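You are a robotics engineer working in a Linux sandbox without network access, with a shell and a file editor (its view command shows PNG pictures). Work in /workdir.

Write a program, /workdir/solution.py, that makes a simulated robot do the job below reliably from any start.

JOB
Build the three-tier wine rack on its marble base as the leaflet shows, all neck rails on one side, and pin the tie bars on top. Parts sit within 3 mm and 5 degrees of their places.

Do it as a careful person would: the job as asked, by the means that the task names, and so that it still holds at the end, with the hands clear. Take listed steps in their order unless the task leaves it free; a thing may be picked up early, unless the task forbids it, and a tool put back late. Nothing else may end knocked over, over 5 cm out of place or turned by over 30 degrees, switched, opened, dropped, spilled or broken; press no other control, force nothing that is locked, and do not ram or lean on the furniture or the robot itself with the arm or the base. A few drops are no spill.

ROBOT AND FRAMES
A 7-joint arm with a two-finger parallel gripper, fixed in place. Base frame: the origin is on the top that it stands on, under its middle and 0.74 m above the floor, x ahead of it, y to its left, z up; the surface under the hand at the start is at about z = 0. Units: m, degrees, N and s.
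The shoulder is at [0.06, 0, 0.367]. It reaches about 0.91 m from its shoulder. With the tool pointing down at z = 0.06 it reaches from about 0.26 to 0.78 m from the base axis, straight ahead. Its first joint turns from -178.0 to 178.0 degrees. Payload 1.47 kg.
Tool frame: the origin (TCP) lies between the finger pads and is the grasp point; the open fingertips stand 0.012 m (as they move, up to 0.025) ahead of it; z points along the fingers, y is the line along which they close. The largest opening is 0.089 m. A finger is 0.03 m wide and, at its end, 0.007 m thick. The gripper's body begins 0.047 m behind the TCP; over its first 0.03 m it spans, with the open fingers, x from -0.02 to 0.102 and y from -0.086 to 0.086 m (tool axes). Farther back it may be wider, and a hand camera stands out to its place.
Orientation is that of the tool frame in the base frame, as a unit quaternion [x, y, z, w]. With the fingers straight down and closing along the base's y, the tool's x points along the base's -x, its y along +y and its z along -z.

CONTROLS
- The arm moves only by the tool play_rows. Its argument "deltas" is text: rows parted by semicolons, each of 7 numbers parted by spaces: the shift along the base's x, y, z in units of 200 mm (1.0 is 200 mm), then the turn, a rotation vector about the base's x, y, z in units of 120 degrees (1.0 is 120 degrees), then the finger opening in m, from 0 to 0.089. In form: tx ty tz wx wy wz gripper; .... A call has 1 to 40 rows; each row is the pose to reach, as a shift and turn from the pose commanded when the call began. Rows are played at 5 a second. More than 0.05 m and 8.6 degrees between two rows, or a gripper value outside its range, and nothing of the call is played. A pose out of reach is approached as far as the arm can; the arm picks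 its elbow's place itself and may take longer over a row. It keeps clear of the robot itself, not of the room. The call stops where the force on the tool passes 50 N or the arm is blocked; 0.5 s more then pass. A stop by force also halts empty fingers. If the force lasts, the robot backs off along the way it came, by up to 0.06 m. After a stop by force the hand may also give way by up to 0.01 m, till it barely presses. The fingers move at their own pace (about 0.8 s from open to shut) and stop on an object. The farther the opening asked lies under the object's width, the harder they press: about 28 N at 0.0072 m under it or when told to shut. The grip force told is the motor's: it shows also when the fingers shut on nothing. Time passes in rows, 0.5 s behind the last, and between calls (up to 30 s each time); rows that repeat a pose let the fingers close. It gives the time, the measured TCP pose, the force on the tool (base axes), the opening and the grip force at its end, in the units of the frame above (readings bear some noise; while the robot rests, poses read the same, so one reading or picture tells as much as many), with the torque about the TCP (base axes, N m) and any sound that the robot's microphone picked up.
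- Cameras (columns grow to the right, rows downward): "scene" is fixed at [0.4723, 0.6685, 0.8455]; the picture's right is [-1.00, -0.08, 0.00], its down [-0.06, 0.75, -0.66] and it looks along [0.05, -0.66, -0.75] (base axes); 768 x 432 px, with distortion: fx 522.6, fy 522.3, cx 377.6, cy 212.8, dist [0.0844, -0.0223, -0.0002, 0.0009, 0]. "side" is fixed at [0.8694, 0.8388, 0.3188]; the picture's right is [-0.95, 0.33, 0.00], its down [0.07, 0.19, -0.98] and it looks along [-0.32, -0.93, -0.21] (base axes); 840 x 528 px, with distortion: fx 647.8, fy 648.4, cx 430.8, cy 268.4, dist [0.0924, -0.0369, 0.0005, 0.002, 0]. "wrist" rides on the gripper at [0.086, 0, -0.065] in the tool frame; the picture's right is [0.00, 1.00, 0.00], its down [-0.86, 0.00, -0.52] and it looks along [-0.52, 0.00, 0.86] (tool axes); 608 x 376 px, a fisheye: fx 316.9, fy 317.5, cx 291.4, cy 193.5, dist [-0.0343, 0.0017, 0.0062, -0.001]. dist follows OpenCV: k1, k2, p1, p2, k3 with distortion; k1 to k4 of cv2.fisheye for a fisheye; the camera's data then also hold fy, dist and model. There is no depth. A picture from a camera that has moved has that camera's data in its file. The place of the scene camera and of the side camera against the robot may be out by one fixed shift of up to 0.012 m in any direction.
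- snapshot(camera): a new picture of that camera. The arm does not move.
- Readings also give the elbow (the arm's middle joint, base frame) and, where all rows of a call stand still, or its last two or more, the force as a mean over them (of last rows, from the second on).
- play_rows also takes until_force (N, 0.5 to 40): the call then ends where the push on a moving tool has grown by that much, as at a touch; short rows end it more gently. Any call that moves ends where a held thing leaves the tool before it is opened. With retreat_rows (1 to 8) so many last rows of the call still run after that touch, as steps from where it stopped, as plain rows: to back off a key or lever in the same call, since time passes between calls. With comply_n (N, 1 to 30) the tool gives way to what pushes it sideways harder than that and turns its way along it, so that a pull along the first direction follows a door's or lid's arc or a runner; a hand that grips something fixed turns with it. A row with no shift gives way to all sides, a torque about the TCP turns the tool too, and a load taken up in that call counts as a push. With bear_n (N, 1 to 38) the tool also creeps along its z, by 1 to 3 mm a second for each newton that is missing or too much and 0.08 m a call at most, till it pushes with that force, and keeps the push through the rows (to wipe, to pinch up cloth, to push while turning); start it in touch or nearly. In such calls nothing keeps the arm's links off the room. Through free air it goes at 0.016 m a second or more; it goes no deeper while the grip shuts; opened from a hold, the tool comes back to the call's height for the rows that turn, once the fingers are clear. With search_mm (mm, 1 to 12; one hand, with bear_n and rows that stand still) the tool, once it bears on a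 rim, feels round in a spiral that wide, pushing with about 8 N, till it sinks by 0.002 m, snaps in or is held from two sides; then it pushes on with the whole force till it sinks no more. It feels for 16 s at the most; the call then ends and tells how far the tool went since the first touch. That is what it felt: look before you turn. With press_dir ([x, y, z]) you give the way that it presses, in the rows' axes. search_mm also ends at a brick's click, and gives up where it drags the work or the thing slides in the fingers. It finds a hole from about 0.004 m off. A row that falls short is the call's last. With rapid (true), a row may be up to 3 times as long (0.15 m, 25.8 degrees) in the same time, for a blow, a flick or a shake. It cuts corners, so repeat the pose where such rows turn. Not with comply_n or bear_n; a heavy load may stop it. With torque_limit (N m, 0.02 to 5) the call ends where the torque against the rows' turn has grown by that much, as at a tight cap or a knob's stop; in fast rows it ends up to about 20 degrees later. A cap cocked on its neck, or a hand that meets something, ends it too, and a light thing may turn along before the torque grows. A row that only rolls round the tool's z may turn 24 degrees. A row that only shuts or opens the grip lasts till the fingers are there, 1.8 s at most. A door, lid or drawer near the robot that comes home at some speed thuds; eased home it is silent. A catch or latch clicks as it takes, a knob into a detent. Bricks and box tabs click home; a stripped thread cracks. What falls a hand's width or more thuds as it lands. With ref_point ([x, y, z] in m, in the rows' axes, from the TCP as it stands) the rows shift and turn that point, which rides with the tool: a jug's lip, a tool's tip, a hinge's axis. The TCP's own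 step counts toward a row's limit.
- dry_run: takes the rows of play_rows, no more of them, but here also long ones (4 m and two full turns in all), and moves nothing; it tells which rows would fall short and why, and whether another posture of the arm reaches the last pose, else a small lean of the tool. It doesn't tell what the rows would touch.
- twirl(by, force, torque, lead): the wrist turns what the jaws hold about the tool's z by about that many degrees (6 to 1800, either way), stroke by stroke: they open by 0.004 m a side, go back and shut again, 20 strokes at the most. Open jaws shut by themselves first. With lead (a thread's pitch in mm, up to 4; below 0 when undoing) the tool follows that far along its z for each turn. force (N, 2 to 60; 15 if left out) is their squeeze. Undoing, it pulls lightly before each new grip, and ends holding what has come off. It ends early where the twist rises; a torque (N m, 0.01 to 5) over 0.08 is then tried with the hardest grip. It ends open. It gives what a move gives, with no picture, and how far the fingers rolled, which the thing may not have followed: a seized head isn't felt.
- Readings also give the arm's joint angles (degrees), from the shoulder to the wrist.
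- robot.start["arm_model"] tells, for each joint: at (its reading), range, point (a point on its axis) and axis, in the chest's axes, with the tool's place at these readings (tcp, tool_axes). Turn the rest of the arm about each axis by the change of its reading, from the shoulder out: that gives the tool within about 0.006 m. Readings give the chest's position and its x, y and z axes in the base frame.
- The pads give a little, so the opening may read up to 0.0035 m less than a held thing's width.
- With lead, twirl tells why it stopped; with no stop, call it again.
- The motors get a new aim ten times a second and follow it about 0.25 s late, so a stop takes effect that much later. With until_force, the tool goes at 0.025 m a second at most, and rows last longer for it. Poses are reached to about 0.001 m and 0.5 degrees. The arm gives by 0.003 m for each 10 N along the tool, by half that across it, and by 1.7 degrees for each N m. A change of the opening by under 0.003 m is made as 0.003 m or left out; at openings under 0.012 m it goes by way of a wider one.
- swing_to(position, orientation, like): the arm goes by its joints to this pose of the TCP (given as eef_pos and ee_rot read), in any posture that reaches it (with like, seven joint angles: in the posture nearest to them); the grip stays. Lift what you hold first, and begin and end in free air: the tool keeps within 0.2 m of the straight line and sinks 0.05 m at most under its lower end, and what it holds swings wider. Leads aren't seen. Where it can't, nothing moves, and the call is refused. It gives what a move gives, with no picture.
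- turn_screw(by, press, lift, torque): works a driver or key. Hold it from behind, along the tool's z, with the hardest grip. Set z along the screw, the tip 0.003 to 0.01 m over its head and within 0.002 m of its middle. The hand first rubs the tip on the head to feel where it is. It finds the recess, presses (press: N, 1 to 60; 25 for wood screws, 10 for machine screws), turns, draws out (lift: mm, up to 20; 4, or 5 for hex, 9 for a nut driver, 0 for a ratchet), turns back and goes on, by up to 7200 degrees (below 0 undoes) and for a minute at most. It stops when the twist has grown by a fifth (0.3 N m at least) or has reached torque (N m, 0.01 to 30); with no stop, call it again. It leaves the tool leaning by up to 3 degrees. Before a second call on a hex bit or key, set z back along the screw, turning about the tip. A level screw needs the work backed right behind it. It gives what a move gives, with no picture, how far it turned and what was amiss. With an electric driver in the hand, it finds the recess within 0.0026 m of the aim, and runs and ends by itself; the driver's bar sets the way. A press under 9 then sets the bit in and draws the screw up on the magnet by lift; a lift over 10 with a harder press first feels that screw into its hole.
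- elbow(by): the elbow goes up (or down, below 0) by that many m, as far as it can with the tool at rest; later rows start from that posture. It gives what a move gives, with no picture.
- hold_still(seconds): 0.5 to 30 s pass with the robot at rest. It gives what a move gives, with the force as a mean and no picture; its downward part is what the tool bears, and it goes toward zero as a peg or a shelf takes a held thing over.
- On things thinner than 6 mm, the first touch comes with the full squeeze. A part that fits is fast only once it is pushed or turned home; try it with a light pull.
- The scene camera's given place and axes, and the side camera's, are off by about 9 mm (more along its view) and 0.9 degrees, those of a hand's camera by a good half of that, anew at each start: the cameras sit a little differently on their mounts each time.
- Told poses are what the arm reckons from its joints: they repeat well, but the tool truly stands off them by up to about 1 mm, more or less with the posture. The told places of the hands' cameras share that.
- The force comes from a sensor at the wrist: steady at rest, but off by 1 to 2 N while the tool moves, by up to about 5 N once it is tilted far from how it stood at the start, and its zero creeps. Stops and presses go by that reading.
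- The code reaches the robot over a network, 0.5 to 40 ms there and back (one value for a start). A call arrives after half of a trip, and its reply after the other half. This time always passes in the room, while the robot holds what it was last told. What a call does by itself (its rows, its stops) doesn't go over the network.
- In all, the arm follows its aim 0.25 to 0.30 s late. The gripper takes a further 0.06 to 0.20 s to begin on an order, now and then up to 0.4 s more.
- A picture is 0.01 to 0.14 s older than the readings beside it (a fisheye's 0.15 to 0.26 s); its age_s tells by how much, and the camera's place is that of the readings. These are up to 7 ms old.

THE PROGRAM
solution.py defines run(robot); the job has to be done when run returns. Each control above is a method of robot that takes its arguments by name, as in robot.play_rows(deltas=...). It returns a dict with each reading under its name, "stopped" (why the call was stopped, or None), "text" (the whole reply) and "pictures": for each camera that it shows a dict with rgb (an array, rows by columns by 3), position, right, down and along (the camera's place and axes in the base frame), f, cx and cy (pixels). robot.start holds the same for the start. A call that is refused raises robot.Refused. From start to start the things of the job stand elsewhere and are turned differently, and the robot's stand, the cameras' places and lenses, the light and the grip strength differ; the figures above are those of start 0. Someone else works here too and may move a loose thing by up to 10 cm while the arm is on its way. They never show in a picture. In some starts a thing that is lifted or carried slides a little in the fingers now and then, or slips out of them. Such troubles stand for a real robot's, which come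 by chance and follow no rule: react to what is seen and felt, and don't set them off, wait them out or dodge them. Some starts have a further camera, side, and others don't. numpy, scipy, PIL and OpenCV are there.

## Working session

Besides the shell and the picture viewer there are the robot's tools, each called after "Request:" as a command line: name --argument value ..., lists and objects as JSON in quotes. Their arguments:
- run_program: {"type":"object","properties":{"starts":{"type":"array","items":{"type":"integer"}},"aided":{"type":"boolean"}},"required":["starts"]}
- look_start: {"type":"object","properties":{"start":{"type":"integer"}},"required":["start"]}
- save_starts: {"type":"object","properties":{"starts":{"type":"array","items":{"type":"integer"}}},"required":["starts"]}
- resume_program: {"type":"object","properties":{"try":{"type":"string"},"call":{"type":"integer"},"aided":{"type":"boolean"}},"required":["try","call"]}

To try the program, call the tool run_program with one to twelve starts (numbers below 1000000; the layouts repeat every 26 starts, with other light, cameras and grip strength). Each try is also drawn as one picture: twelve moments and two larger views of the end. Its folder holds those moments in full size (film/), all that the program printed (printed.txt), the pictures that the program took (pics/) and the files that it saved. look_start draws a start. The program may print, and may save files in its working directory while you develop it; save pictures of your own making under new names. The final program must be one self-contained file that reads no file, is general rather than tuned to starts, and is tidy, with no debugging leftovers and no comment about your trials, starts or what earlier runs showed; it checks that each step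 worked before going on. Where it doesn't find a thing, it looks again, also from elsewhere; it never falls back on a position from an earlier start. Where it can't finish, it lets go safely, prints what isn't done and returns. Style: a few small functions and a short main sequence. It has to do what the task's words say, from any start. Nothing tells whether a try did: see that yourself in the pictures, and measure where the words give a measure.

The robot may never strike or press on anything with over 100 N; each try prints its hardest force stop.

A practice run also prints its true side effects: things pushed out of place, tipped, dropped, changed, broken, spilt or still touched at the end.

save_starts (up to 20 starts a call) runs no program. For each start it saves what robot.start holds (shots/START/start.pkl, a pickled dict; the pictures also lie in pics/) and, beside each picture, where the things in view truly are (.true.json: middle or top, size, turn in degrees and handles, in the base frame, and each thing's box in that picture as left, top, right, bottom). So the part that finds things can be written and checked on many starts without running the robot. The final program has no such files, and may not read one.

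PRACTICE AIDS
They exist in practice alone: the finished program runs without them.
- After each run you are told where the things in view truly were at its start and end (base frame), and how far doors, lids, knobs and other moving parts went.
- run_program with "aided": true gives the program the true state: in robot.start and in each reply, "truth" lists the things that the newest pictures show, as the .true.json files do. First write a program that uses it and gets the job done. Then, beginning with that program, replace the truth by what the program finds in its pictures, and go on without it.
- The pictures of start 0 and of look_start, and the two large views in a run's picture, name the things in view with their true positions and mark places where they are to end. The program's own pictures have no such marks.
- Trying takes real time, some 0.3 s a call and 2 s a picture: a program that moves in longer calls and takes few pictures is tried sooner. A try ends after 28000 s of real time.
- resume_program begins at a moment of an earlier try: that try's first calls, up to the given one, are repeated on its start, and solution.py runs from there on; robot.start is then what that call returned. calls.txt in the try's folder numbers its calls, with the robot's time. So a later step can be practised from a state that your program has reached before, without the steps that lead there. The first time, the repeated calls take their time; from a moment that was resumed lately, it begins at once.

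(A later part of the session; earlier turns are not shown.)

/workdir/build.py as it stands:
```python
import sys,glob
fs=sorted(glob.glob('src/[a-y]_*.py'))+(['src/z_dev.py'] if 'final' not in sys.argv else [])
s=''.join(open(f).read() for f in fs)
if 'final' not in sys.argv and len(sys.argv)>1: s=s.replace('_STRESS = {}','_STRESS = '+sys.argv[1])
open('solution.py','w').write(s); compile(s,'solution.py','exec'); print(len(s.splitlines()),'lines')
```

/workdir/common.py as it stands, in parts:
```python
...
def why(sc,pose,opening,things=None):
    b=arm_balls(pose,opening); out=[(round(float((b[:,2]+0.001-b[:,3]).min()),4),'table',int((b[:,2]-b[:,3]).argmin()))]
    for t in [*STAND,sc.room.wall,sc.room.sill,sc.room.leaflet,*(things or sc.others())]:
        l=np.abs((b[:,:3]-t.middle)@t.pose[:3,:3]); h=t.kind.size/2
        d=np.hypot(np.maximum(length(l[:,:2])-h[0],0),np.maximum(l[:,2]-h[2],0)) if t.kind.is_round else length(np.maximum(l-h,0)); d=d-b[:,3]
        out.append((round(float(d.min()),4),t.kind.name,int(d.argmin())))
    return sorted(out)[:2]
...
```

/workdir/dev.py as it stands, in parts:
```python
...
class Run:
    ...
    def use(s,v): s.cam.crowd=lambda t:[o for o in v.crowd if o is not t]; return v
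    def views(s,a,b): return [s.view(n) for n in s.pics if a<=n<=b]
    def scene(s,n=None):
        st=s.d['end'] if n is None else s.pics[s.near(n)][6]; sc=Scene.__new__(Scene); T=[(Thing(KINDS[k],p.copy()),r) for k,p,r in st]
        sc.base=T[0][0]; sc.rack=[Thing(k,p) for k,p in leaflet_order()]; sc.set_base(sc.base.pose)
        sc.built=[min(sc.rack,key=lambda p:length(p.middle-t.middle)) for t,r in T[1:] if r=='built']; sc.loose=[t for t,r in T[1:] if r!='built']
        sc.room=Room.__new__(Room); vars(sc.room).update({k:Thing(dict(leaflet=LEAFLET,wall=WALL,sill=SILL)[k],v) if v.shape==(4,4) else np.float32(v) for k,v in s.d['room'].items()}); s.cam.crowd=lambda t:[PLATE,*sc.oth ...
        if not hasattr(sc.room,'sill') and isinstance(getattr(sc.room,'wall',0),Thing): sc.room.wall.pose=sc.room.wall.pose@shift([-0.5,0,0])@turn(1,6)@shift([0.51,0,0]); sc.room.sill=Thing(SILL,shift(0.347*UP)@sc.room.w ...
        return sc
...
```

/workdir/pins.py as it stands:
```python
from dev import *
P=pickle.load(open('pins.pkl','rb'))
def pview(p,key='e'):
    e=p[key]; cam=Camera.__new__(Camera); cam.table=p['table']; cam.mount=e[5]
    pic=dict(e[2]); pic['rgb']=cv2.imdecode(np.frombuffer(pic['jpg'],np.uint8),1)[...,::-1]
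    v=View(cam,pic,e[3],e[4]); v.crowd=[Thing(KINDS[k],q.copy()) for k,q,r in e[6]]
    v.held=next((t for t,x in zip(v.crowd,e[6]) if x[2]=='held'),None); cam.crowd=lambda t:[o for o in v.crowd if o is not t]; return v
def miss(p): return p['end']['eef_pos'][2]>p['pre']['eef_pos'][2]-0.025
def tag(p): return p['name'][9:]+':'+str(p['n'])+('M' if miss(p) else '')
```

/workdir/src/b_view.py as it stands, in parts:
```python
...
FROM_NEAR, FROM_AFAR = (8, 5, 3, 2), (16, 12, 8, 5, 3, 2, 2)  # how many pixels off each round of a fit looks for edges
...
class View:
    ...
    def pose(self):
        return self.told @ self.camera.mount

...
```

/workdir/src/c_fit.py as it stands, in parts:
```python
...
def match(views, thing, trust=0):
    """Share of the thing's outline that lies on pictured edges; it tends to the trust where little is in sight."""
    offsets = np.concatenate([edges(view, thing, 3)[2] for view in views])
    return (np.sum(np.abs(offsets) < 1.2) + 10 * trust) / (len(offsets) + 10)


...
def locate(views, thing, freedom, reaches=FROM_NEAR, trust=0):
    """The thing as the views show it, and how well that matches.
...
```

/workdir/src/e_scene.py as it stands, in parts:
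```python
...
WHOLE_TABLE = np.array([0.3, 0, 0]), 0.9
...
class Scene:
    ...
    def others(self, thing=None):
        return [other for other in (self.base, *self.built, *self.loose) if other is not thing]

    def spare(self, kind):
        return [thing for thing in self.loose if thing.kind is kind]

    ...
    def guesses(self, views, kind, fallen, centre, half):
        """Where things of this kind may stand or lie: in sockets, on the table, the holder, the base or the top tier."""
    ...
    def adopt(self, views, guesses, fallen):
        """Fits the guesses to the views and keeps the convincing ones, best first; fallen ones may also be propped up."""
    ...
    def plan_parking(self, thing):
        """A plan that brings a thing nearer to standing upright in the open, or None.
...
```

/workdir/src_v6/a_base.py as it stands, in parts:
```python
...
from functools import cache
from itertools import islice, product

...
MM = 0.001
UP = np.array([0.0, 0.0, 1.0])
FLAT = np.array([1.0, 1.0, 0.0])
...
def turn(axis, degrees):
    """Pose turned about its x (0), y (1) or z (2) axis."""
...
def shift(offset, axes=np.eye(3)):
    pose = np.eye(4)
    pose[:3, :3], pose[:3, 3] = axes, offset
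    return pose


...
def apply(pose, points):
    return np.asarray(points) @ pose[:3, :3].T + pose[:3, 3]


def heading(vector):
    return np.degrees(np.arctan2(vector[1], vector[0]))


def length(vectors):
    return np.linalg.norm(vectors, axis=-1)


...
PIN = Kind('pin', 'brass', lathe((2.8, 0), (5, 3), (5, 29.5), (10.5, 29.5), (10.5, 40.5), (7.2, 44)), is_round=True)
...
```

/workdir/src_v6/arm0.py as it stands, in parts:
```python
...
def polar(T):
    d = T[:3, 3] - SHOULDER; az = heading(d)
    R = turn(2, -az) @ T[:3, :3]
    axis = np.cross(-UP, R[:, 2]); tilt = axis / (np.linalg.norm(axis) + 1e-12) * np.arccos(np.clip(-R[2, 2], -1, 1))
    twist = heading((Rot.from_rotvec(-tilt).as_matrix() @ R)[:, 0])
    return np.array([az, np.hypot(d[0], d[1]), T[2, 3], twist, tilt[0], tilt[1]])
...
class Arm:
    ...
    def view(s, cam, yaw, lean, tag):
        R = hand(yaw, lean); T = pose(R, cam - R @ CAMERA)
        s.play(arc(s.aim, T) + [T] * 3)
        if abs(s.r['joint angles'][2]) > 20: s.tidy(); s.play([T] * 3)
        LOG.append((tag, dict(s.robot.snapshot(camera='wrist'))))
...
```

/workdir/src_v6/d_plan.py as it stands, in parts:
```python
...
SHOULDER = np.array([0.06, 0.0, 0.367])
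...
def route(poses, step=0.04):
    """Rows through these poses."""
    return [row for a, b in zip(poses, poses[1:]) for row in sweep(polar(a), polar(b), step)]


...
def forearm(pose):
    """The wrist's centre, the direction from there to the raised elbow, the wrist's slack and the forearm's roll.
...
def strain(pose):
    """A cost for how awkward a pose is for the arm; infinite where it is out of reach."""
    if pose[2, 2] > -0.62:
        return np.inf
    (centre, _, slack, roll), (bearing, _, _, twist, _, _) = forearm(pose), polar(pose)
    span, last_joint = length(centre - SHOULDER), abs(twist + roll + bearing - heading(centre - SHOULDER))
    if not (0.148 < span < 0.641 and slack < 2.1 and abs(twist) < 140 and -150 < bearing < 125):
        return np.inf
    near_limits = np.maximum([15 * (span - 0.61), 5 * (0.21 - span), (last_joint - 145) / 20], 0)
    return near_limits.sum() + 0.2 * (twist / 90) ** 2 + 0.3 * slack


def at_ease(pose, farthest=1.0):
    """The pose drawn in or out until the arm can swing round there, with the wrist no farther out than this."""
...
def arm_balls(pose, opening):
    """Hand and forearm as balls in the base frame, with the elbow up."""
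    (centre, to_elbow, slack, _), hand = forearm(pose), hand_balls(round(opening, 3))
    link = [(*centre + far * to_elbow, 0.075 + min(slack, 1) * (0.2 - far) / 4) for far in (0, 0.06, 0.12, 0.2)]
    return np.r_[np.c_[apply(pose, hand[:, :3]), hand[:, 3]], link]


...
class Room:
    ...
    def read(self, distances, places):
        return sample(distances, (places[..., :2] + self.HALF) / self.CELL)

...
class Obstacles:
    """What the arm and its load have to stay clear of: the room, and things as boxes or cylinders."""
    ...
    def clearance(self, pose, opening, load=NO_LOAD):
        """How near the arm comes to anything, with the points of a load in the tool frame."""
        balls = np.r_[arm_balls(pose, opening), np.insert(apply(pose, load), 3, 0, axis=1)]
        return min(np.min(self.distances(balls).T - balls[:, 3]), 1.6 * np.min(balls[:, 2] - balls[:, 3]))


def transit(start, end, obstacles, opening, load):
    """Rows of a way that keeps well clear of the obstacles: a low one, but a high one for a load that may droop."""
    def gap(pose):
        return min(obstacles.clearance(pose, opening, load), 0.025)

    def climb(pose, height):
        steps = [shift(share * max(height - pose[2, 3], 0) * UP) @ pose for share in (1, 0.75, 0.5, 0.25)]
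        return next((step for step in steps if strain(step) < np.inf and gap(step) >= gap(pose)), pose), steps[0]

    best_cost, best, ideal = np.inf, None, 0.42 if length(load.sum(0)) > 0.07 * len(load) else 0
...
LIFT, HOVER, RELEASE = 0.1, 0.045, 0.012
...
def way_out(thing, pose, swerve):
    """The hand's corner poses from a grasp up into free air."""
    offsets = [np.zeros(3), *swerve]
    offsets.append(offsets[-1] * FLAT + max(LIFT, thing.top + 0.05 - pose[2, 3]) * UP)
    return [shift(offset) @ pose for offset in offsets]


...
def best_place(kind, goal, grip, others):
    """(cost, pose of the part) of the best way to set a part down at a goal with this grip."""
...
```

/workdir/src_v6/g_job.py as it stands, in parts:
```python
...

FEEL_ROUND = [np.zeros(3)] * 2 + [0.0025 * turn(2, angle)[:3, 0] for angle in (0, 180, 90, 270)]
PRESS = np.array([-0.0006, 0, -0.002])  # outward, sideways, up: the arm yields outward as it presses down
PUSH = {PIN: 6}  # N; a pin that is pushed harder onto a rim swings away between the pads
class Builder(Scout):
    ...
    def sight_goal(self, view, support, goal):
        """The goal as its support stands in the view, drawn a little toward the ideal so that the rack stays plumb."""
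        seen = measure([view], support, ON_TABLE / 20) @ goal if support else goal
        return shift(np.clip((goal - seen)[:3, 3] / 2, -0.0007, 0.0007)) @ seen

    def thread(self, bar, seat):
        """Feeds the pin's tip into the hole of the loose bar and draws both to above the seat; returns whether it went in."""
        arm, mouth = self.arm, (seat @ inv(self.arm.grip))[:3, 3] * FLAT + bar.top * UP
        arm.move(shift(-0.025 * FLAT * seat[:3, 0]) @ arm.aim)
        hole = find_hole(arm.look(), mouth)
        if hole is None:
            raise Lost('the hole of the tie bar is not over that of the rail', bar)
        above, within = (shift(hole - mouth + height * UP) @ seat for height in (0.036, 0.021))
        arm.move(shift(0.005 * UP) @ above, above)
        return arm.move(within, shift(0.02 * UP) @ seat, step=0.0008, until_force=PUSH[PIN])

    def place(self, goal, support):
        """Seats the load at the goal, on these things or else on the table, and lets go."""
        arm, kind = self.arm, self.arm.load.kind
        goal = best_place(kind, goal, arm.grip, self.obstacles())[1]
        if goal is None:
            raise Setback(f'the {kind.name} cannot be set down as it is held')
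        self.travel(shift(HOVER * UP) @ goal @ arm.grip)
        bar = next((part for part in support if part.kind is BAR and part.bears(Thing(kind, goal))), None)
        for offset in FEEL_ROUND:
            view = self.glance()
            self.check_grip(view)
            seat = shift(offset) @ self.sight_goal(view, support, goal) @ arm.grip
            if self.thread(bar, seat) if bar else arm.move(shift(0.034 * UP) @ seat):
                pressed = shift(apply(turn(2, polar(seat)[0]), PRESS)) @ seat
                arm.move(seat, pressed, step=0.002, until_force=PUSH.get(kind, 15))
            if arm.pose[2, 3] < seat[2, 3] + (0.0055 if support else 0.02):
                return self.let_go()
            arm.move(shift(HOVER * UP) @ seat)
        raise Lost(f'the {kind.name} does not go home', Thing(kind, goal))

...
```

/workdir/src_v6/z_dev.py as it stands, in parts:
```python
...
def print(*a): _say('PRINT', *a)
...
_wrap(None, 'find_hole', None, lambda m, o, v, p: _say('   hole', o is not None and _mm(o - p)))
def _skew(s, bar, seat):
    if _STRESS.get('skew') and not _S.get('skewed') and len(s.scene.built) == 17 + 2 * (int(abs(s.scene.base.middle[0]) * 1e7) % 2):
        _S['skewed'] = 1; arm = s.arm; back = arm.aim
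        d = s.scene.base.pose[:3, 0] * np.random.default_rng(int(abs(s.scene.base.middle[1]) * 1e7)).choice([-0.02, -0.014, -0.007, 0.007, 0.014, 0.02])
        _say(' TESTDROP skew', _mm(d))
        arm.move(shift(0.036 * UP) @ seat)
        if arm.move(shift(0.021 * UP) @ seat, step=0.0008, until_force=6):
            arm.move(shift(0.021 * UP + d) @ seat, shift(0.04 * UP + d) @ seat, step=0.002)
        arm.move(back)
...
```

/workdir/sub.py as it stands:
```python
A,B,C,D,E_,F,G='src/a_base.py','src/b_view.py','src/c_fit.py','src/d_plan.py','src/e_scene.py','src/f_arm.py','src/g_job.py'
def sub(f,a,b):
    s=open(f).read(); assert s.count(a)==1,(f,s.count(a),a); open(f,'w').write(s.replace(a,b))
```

View /workdir/v/a.png

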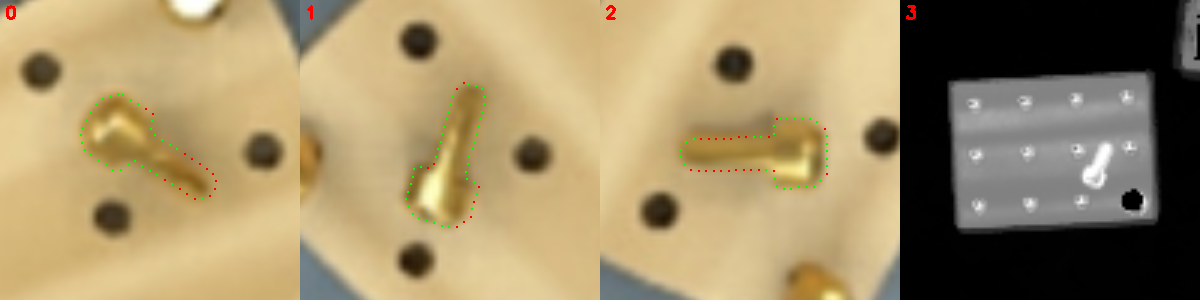

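```bash
cd /workdir; cat > t45.py <<'E'
from dev import *
for s in map(int,sys.argv[1:]):
    r=Run(s); sc=r.scene(r.first); r.cam.mount=r.pics[r.first][5]; V=r.views(2,r.first-1); old=sc.spare(PIN)
    sc.loose=[t for t in sc.loose if t.kind is not PIN]; t0=time.time()
    G=sc.guesses(V,PIN,False,*WHOLE_TABLE); sc.adopt(V,G,False); new=sc.spare(PIN)
    false=max([match(V,g) for g in G if min(length(g.middle-o.middle) for o in old)>0.02],default=0)
    print(s,len(new),'d%.1f'%(1000*max(min(length(a.middle-b.middle) for b in old) for a in new)),'min %.2f false %.2f'%(min(match(V,t) for t in new),false),end=' | ',flush=True)
E
python3 t45.py $(seq 285 295) 297 $(seq 252 260) > o1.txt 2>&1 & python3 t45.py $(seq 298 309) $(seq 261 270) > o2.txt 2>&1; wait; cat o1.txt o2.txt
```

```text
285 4 d0.3 min 0.62 false 0.18 | 286 4 d0.1 min 0.77 false 0.27 | 287 4 d0.1 min 0.74 false 0.24 | 288 4 d0.4 min 0.72 false 0.25 | 289 4 d0.2 min 0.70 false 0.24 | 290 4 d0.4 min 0.69 false 0.19 | 291 4 d0.2 min 0.70 false 0.19 | 292 3 d0.1 min 0.59 false 0.28 | 293 4 d0.1 min 0.82 false 0.29 | 294 4 d0.2 min 0.59 false 0.20 | 295 4 d0.1 min 0.68 false 0.24 | 297 4 d0.2 min 0.60 false 0.20 | 252 4 d0.6 min 0.76 false 0.25 | 253 4 d0.5 min 0.74 false 0.28 | 254 4 d0.4 min 0.69 false 0.32 | 255 4 d0.4 min 0.67 false 0.26 | 256 4 d0.5 min 0.79 false 0.24 | 257 4 d0.4 min 0.75 false 0.23 | 258 4 d0.6 min 0.78 false 0.27 | 259 4 d367.1 min 0.55 false 0.22 | 260 4 d0.3 min 0.68 false 0.22 | 298 4 d0.2 min 0.73 false 0.30 | 299 4 d0.1 min 0.79 false 0.32 | 300 4 d0.2 min 0.64 false 0.25 | 301 4 d0.2 min 0.71 false 0.31 | 302 4 d0.2 min 0.62 false 0.27 | 303 4 d0.2 min 0.69 false 0.19 | 304 4 d0.3 min 0.67 false 0.40 | 305 4 d0.3 min 0.73 false 0.27 | 306 4 d0.2 min 0.65 false 0.32 | 307 4 d0.3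 min 0.73 false 0.33 | 308 4 d0.2 min 0.64 false 0.30 | 309 4 d0.1 min 0.72 false 0.30 | 261 4 d0.6 min 0.76 false 0.29 | 262 4 d0.6 min 0.72 false 0.23 | 263 4 d0.4 min 0.75 false 0.28 | 264 4 d0.4 min 0.67 false 0.27 | 265 4 d0.7 min 0.54 false 0.20 | 266 4 d0.2 min 0.61 false 0.24 | 267 4 d0.3 min 0.70 false 0.20 | 268 4 d0.2 min 0.70 false 0.25 | 269 4 d0.1 min 0.76 false 0.24 | 270 4 d0.2 min 0.74 false 0.27 | 
```

```bash
cd /workdir; cat > t46.py <<'E'
from dev import *
for s,n in ((304,997),(309,283),(304,714)):
    r=Run(s); sc=r.scene(n+3); sc.room.failed_poses=[]
    for t in sc.loose:
        if not t.upright:
            t0=time.time(); p=sc.plan_parking(t)
            print(s,n,t.kind.name,np.round(t.middle,3),'up %.2f'%t.pose[2,2],p and ('cost %.1f pitch %d'%(p.cost,np.degrees(np.arccos(-p.grip[2,2]))),np.round(polar(t.pose@p.grip),2),'goal up %.2f'%p.goal[2,2]),'%ds'%(time.time()-t0))
r=Run(298); sc=r.scene(350); sc.room.failed_poses=[]; t=[t for t in sc.loose if not t.upright][0]
sc0=r.scene(346); 
p=sc.plan_parking(t); print(np.round(p.goal[:3,3],3),p.cost)
ob=Obstacles(sc.room,sc.others(t)); c,g=best_place(PIN,p.goal,p.grip,ob); end=shift(HOVER*UP)@g@p.grip; start=way_out(t,t.pose@p.grip,p.swerve)[-1]
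load=apply(inv(p.grip),PIN.rings.reshape(-1,3)); print(np.round(polar(start),2),np.round(polar(end),2),ob.clearance(start,0.02,load),ob.clearance(end,0.02,load))
try: print(len(transit(start,end,ob,0.02,load)))
except Setback as e:
    print(e)
    for h in (0.3,0.4,0.5):
        over=shift((h-start[2,3])*UP)@start; across=shift((h-end[2,3])*UP)@end
        for far in (0.62,0.42,0.28):
            R=route([start,over,at_ease(over,far),at_ease(across,far),across,end],0.02); g=[ob.clearance(x,0.02,load) for x in R]; k=np.argmin(g); print(h,far,round(g[k],3),k,len(R),why(sc,R[k],0.02,sc.others(t))[0],np.round(polar(R[k]),2), strain(over),strain(across))
E
python3 t46.py
```

```text
304 997 pin [ 0.212 -0.424  0.022] up -1.00 ('cost 4.2 pitch 135', array([-7.160e+01,  4.500e-01,  3.000e-02,  8.916e+01,  7.900e-01,
       -1.000e-02]), 'goal up -0.62') 26s
309 283 neck rail [0.1   0.379 0.118] up 0.00 ('cost 1.2 pitch 45', array([85.64,  0.39,  0.12, 43.33, -0.54,  0.57]), 'goal up 1.00') 1s
309 283 pin [0.156 0.395 0.022] up -1.00 ('cost 4.3 pitch 169', array([ 7.487e+01,  4.100e-01,  3.000e-02, -6.014e+01,  1.500e-01,
        9.000e-02]), 'goal up -0.62') 31s
309 283 pin [0.241 0.553 0.009] up 0.21 ('cost 1.4 pitch 29', array([6.9390e+01, 5.9000e-01, 3.0000e-02, 1.0186e+02, 8.2000e-01,
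       1.7000e-01]), 'goal up 1.00') 7s
309 283 pin [0.198 0.496 0.022] up -1.00 ('cost 4.1 pitch 135', array([ 7.550e+01,  5.200e-01,  3.000e-02, -1.025e+02, -7.700e-01,
        1.700e-01]), 'goal up -0.62') 32s
304 714 pin [ 0.16  -0.184  0.024] up 0.12 None 0s
304 714 pin [ 0.503 -0.309  0.019] up -0.49 None 0s
[ 0.17  -0.412  0.007] 2.232920944342377
[ 25.76   0.43   0.13 -56.03  -0.48  -0.32] [-73.88   0.44   0.1   25.25  -0.34   0.71] 0.1522282325162145 0.021783639795543694
there is no clear way
0.3 0.62 -0.005 52 59 (-0.0052, 'window sill', 186) [-73.88   0.44   0.21  25.25  -0.34   0.71] 0.0775163785295937 0.015741916293817503
0.3 0.42 -0.005 58 65 (-0.0052, 'window sill', 186) [-73.88   0.44   0.21  25.25  -0.34   0.71] 0.0775163785295937 0.015741916293817503
0.3 0.28 -0.005 67 74 (-0.0052, 'window sill', 186) [-73.88   0.44   0.21  25.25  -0.34   0.71] 0.0775163785295937 0.015741916293817503
0.4 0.62 -0.005 62 69 (-0.0052, 'window sill', 186) [-73.88   0.44   0.21  25.25  -0.34   0.71] 0.0775163785295937 0.015741916293817503
0.4 0.42 -0.005 68 75 (-0.0052, 'window sill', 186) [-73.88   0.44   0.21  25.25  -0.34   0.71] 0.0775163785295937 0.015741916293817503
0.4 0.28 -0.005 77 84 (-0.0052, 'window sill', 186) [-73.88   0.44   0.21  25.25  -0.34   0.71] 0.0775163785295937 0.015741916293817503
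0.5 0.62 -0.005 74 81 (-0.0052, 'window sill', 186) [-73.88   0.44   0.21  25.25  -0.34   0.71] 0.0775163785295937 inf
0.5 0.42 -0.005 78 85 (-0.0052, 'window sill', 186) [-73.88   0.44   0.21  25.25  -0.34   0.71] 0.0775163785295937 inf
0.5 0.28 -0.005 88 95 (-0.0052, 'window sill', 186) [-73.88   0.44   0.21  25.25  -0.34   0.71] 0.0775163785295937 inf
```

```bash
cd /workdir; cat > t47.py <<'E'
from pins import *
def test(v):
    t=v.held; axes=v.tool[:3,:3]; fr=np.kron(np.eye(2), axes) * [0.01, 0.001, 0.01, 0, 0.4, 0]
    seen,score=locate([v],t,fr,FROM_NEAR)
    d=(seen.pose-t.pose)[:3,3]@axes*1000
    return d[0],d[2],(Rotation.from_matrix(seen.pose[:3,:3]@t.pose[:3,:3].T).as_rotvec(degrees=True)@axes)[1],match([v],t),score
R=np.array([test(pview(p)) for p in P if not miss(p)]); np.set_printoptions(suppress=True,precision=2)
print(len(R),'\n',np.percentile(R,[0,2,25,50,75,98,100],axis=0))
for p in P:
    if miss(p): print(tag(p),np.array(test(pview(p))))
for s,ns in ((298,(359,363,384,428,434,508,590,627)),(304,(469,475,905)),(308,(468,543,636,698,706))):
    r=Run(s)
    for n in ns:
        v=r.use(r.view(n)); print(s,n,np.array(test(v)))
E
python3 t47.py
```

```text
169 
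 [[-4.04 -3.25 -7.83  0.03  0.31]
 [-3.02 -2.46 -1.94  0.12  0.35]
 [-1.75 -0.78 -0.05  0.26  0.55]
 [-0.83  0.42  0.39  0.37  0.64]
 [-0.07  1.28  0.92  0.47  0.71]
 [ 1.    3.75  2.45  0.63  0.84]
 [ 1.43  4.31  8.34  0.72  0.86]]
230:433M [0.02 0.21 0.31 0.47 0.59]
230:437M [-2.76  1.52 -1.84  0.38  0.73]
230:441M [-4.63  1.58 -4.74  0.49  0.84]
230:470M [ 1.11 -2.69  0.56  0.1   0.4 ]
230:474M [ 0.41 -2.7  -1.49  0.15  0.51]
230:478M [-0.14 -2.49 -2.4   0.14  0.47]
230:482M [-1.37 -1.19 -2.61  0.12  0.47]
230:486M [-1.54 -1.25 -2.58  0.08  0.43]
230:490M [-1.69 -1.84 -3.41  0.12  0.45]
230:525M [ 0.32 -0.07  0.21  0.43  0.45]
230:529M [-1.01  0.5  -1.19  0.44  0.44]
230:533M [-1.81 -0.12 -2.79  0.36  0.45]
261:432M [-2.72  0.63 -0.91  0.25  0.37]
261:436M [-1.57 -0.22 -0.91  0.26  0.42]
261:440M [-2.11  0.48 -0.2   0.24  0.47]
261:444M [-2.45  0.64 -0.69  0.2   0.45]
286:703M [-0.22  0.02 -0.42  0.44  0.6 ]
286:707M [-3.49  0.01 -4.71  0.32  0.52]
298 359 [0.13 1.57 6.81 0.35 0.67]
298 363 [-0.73  1.62  1.51  0.7   0.86]
298 384 [ 0.55 -0.48  2.59  0.46  0.59]
298 428 [-2.85  4.74  1.16  0.25  0.6 ]
298 434 [-3.76  4.87  0.24  0.2   0.67]
298 508 [-2.    4.17  1.48  0.2   0.61]
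298 590 [-1.31  2.85  2.02  0.38  0.6 ]
298 627 [-0.53  0.72 -0.57  0.63  0.72]
304 469 [-1.65  3.19  0.59  0.12  0.45]
304 475 [-1.77  3.43  0.73  0.15  0.51]
304 905 [-2.28  0.05 -3.56  0.37  0.56]
308 468 [-0.38 -2.19 -0.1   0.19  0.61]
308 543 [-0.78  0.97  0.39  0.65  0.68]
308 636 [-0.58  1.43  0.01  0.37  0.71]
308 698 [ 0.76  0.   -0.81  0.21  0.19]
308 706 [ 0.87 -0.38  1.02  0.2   0.23]
```

```bash
cd /workdir; python3 - <<'E'
from sub import *
sub(G,"""FEEL_ROUND = [np.zeros(3)] * 2 + [0.0025 * turn(2, angle)[:3, 0] for angle in (0, 180, 90, 270)]
""","""FEEL_ROUND = ((0, 0), (0, 0), (0, 2.5), (0, -2.5), (0, 5), (0, -5), (2.5, 0), (-2.5, 0))  # mm across and along the pads
""")
sub(G,"""    def thread(self, bar, seat):
        \"\"\"Feeds the pin's tip into the hole of the loose bar and draws both to above the seat; returns whether it went in.\"\"\"
        arm, mouth = self.arm, (seat @ inv(self.arm.grip))[:3, 3] * FLAT + bar.top * UP
""","""    def thread(self, bar, goal, seat):
        \"\"\"Feeds the pin's tip into the loose bar's hole and draws both over the goal; returns whether it went in.\"\"\"
        arm, mouth = self.arm, goal[:3, 3] * FLAT + bar.top * UP
""")
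sub(G,"""            seat = shift(offset) @ self.sight_goal(view, support, goal) @ arm.grip
            if self.thread(bar, seat) if bar""","""            seen = self.sight_goal(view, support, goal)
            seat = shift(MM * turn(2, heading(arm.pose[:, 1]))[:3, :2] @ offset) @ seen @ arm.grip
            if self.thread(bar, seen, seat) if bar""")
sub('src/z_dev.py',"def _skew(s, bar, seat):","def _skew(s, bar, goal, seat):")
sub(D,"""for share in (1, 0.75, 0.5, 0.25)]
        return next((step for step in steps if strain(step) < np.inf and gap(step) >= gap(pose)), pose), steps[0]
""","""for share in (0.25, 0.5, 0.75, 1)]
        free = takewhile(lambda step: gap(step) > min(gap(pose), 0), steps)
        return [pose, *(step for step in free if strain(step) < np.inf and gap(step) >= gap(pose))][-1], steps[-1]
""")
sub(A,"import islice, product","import islice, product, takewhile")
sub(D,"""    return near_limits.sum() + 0.2 * (twist / 90) ** 2 + 0.3 * slack
""","""    return near_limits.sum() + 0.2 * (twist / 90) ** 2 + 0.3 * slack if last_joint < 185 else np.inf
""")
sub(D,"0.075 + min(slack, 1)","0.085 + min(slack, 1)")
E
cat > t48.py <<'E'
from dev import *
import re
# poses used, with their last_joint estimate, and whether trouble followed
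rows=[]
for d in sorted(glob.glob('runs/02[0-7]_start*')):
    try: r=Run(d[5:])
    except Exception: continue
    L=open(d+'/trace.txt').read().split('\n')
    for n,e in r.calls.items():
        if e[2]=='play_rows' and e[3].get('until_force'):
            x=e[4]; pose=shift(x['eef_pos'],Rotation.from_quat(x['ee_rot']).as_matrix())
            (centre, _, slack, roll), (bearing, _, _, twist, _, _) = forearm(pose), polar(pose)
            lj=abs(twist + roll + bearing - heading(centre - SHOULDER))
            if lj>160: rows.append((round(lj),d[5:],n,np.round(x['joint angles']).astype(int).tolist()))
seen=set()
for x in sorted(rows):
    if (x[0],x[1]) not in seen: print(x); seen.add((x[0],x[1]))
E
python3 t48.py
```

```text
(160, '022_start286', 1153, [-141, -46, 158, 113, 53, 71, -169])
(160, '022_start297', 539, [-77, 77, 11, 48, 13, 93, -149])
(160, '027_start306', 338, [6, 65, 13, 68, 13, 85, -149])
(161, '022_start286', 1115, [-10, 62, 8, 76, -31, 83, 160])
(162, '027_start305', 264, [-34, 66, 23, 74, 3, 80, -147])
(163, '022_start290', 248, [-28, 60, 14, 82, 11, 77, -152])
(163, '022_start295', 591, [17, 59, 4, 83, 21, 78, -158])
(163, '027_start301', 173, [-49, 39, -10, 124, 80, 52, -158])
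(164, '022_start286', 1047, [42, 60, 7, 80, -27, 83, 164])
(164, '022_start290', 124, [-37, 55, -5, 91, -19, 75, 159])
(166, '022_start296', 234, [39, 49, -15, 105, -11, 68, 157])
(169, '022_start286', 1083, [-58, 45, -19, 116, -7, 62, 157])
(169, '022_start290', 150, [-31, 35, 30, 135, -93, 59, 160])
(169, '022_start292', 365, [-33, 35, 22, 142, 51, 40, -164])
(178, '022_start287', 529, [-2, 30, -18, 152, -66, 37, 175])
(184, '027_start302', 241, [-3, 62, -61, 156, 109, 98, -175])
(199, '022_start296', 1046, [-151, -49, 126, 137, 3, 21, 149])
(223, '027_start301', 348, [-123, -39, 123, 162, -18, -7, 172])
```

```bash
cd /workdir; python3 - <<'E'
from sub import *
sub(D,""" + 0.3 * slack if last_joint < 185 else np.inf
""",""" + 0.3 * slack
""")
sub(D,"abs(twist) < 140 and -150 < bearing < 125):","abs(twist) < 140 and last_joint < 182 and -150 < bearing < 125):")
E
(python3 dry.py 234 209 236 237 212 213 240 215 216 217 218 219 220 > o1.txt 2>&1 &  python3 dry.py $(seq 221 233) > o2.txt 2>&1; wait); cat o1.txt o2.txt
```

```text
Still running in the background as job /tmp/bash_jobs.1000/129635ca3bea (pid 9381).
```

```bash
cd /workdir; for i in $(seq 55); do [ -f /tmp/bash_jobs.1000/129635ca3bea/rc ] && break; sleep 10; done; cat o1.txt o2.txt
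```

```text
234 0 ti1.7 73s
209 1 P(be@2) P(be@2) 107s
236 2 be1.7 P(be@2) ti1.8 82s
237 3 ti3.4 P(ti@2) ti1.7 71s
212 4 P(ne@2) ne1.7 P(ne@2) be2.0 P(be@2) 88s
213 5 be1.5 P(ne@2) be2.2 P(be@2) be2.0 P(be@2) P(ti@2) 136s
240 6 ti1.6 ti2.8 P(ti@15) 79s
215 7 P(ti@2) ti2.7 P(ti@2) 80s
216 8 P(pi@2) P(be@2) P(be@2) ti1.6 ti1.7 106s
217 9 be1.8 P(be@2) be1.9 P(be@2) ti2.5 P(ti@2) 84s
218 10 be1.9 P(be@2) be1.7 P(be@2) 69s
219 11 be2.1 P(be@2) ti2.3 P(ti@2) 87s
220 12 P(ne@2) P(be@2) ti1.9 P(ti@2) gap3 102s
221 13 ti1.6 P(ti@2) be1.6 55s
222 14 P(be@2) ti1.7 94s
223 15 be1.9 P(be@2) 64s
224 16 ne1.5 be1.5 P(be@2) be2.0 P(be@2) 101s
225 17 P(pi@2) be2.2 P(be@2) P(ti@2) 79s
226 18 be1.9 gap3 ti2.1 89s
227 19 gap2 gap3 176s
228 20 P(pi@2) P(ne@2) be1.6 P(be@2) 100s
229 21 P(be@2) P(be@2) 83s
230 22 P(ne@2) be1.6 P(be@2) 87s
231 23 P(ne@2) be2.3 P(be@2) ti2.0 P(ti@2) 102s
232 24 ti3.2 P(ti@2) 69s
233 25 P(pi@2) P(ti@2) 92s
```

```bash
cd /workdir; python3 build.py "{'most':2,'post':0.08,'pin':0.2,'tie bar':0.3,'neck rail':0.08,'belly rail':0.08,'share':(0.1,0.95)}"
```

```text
1623 lines
```

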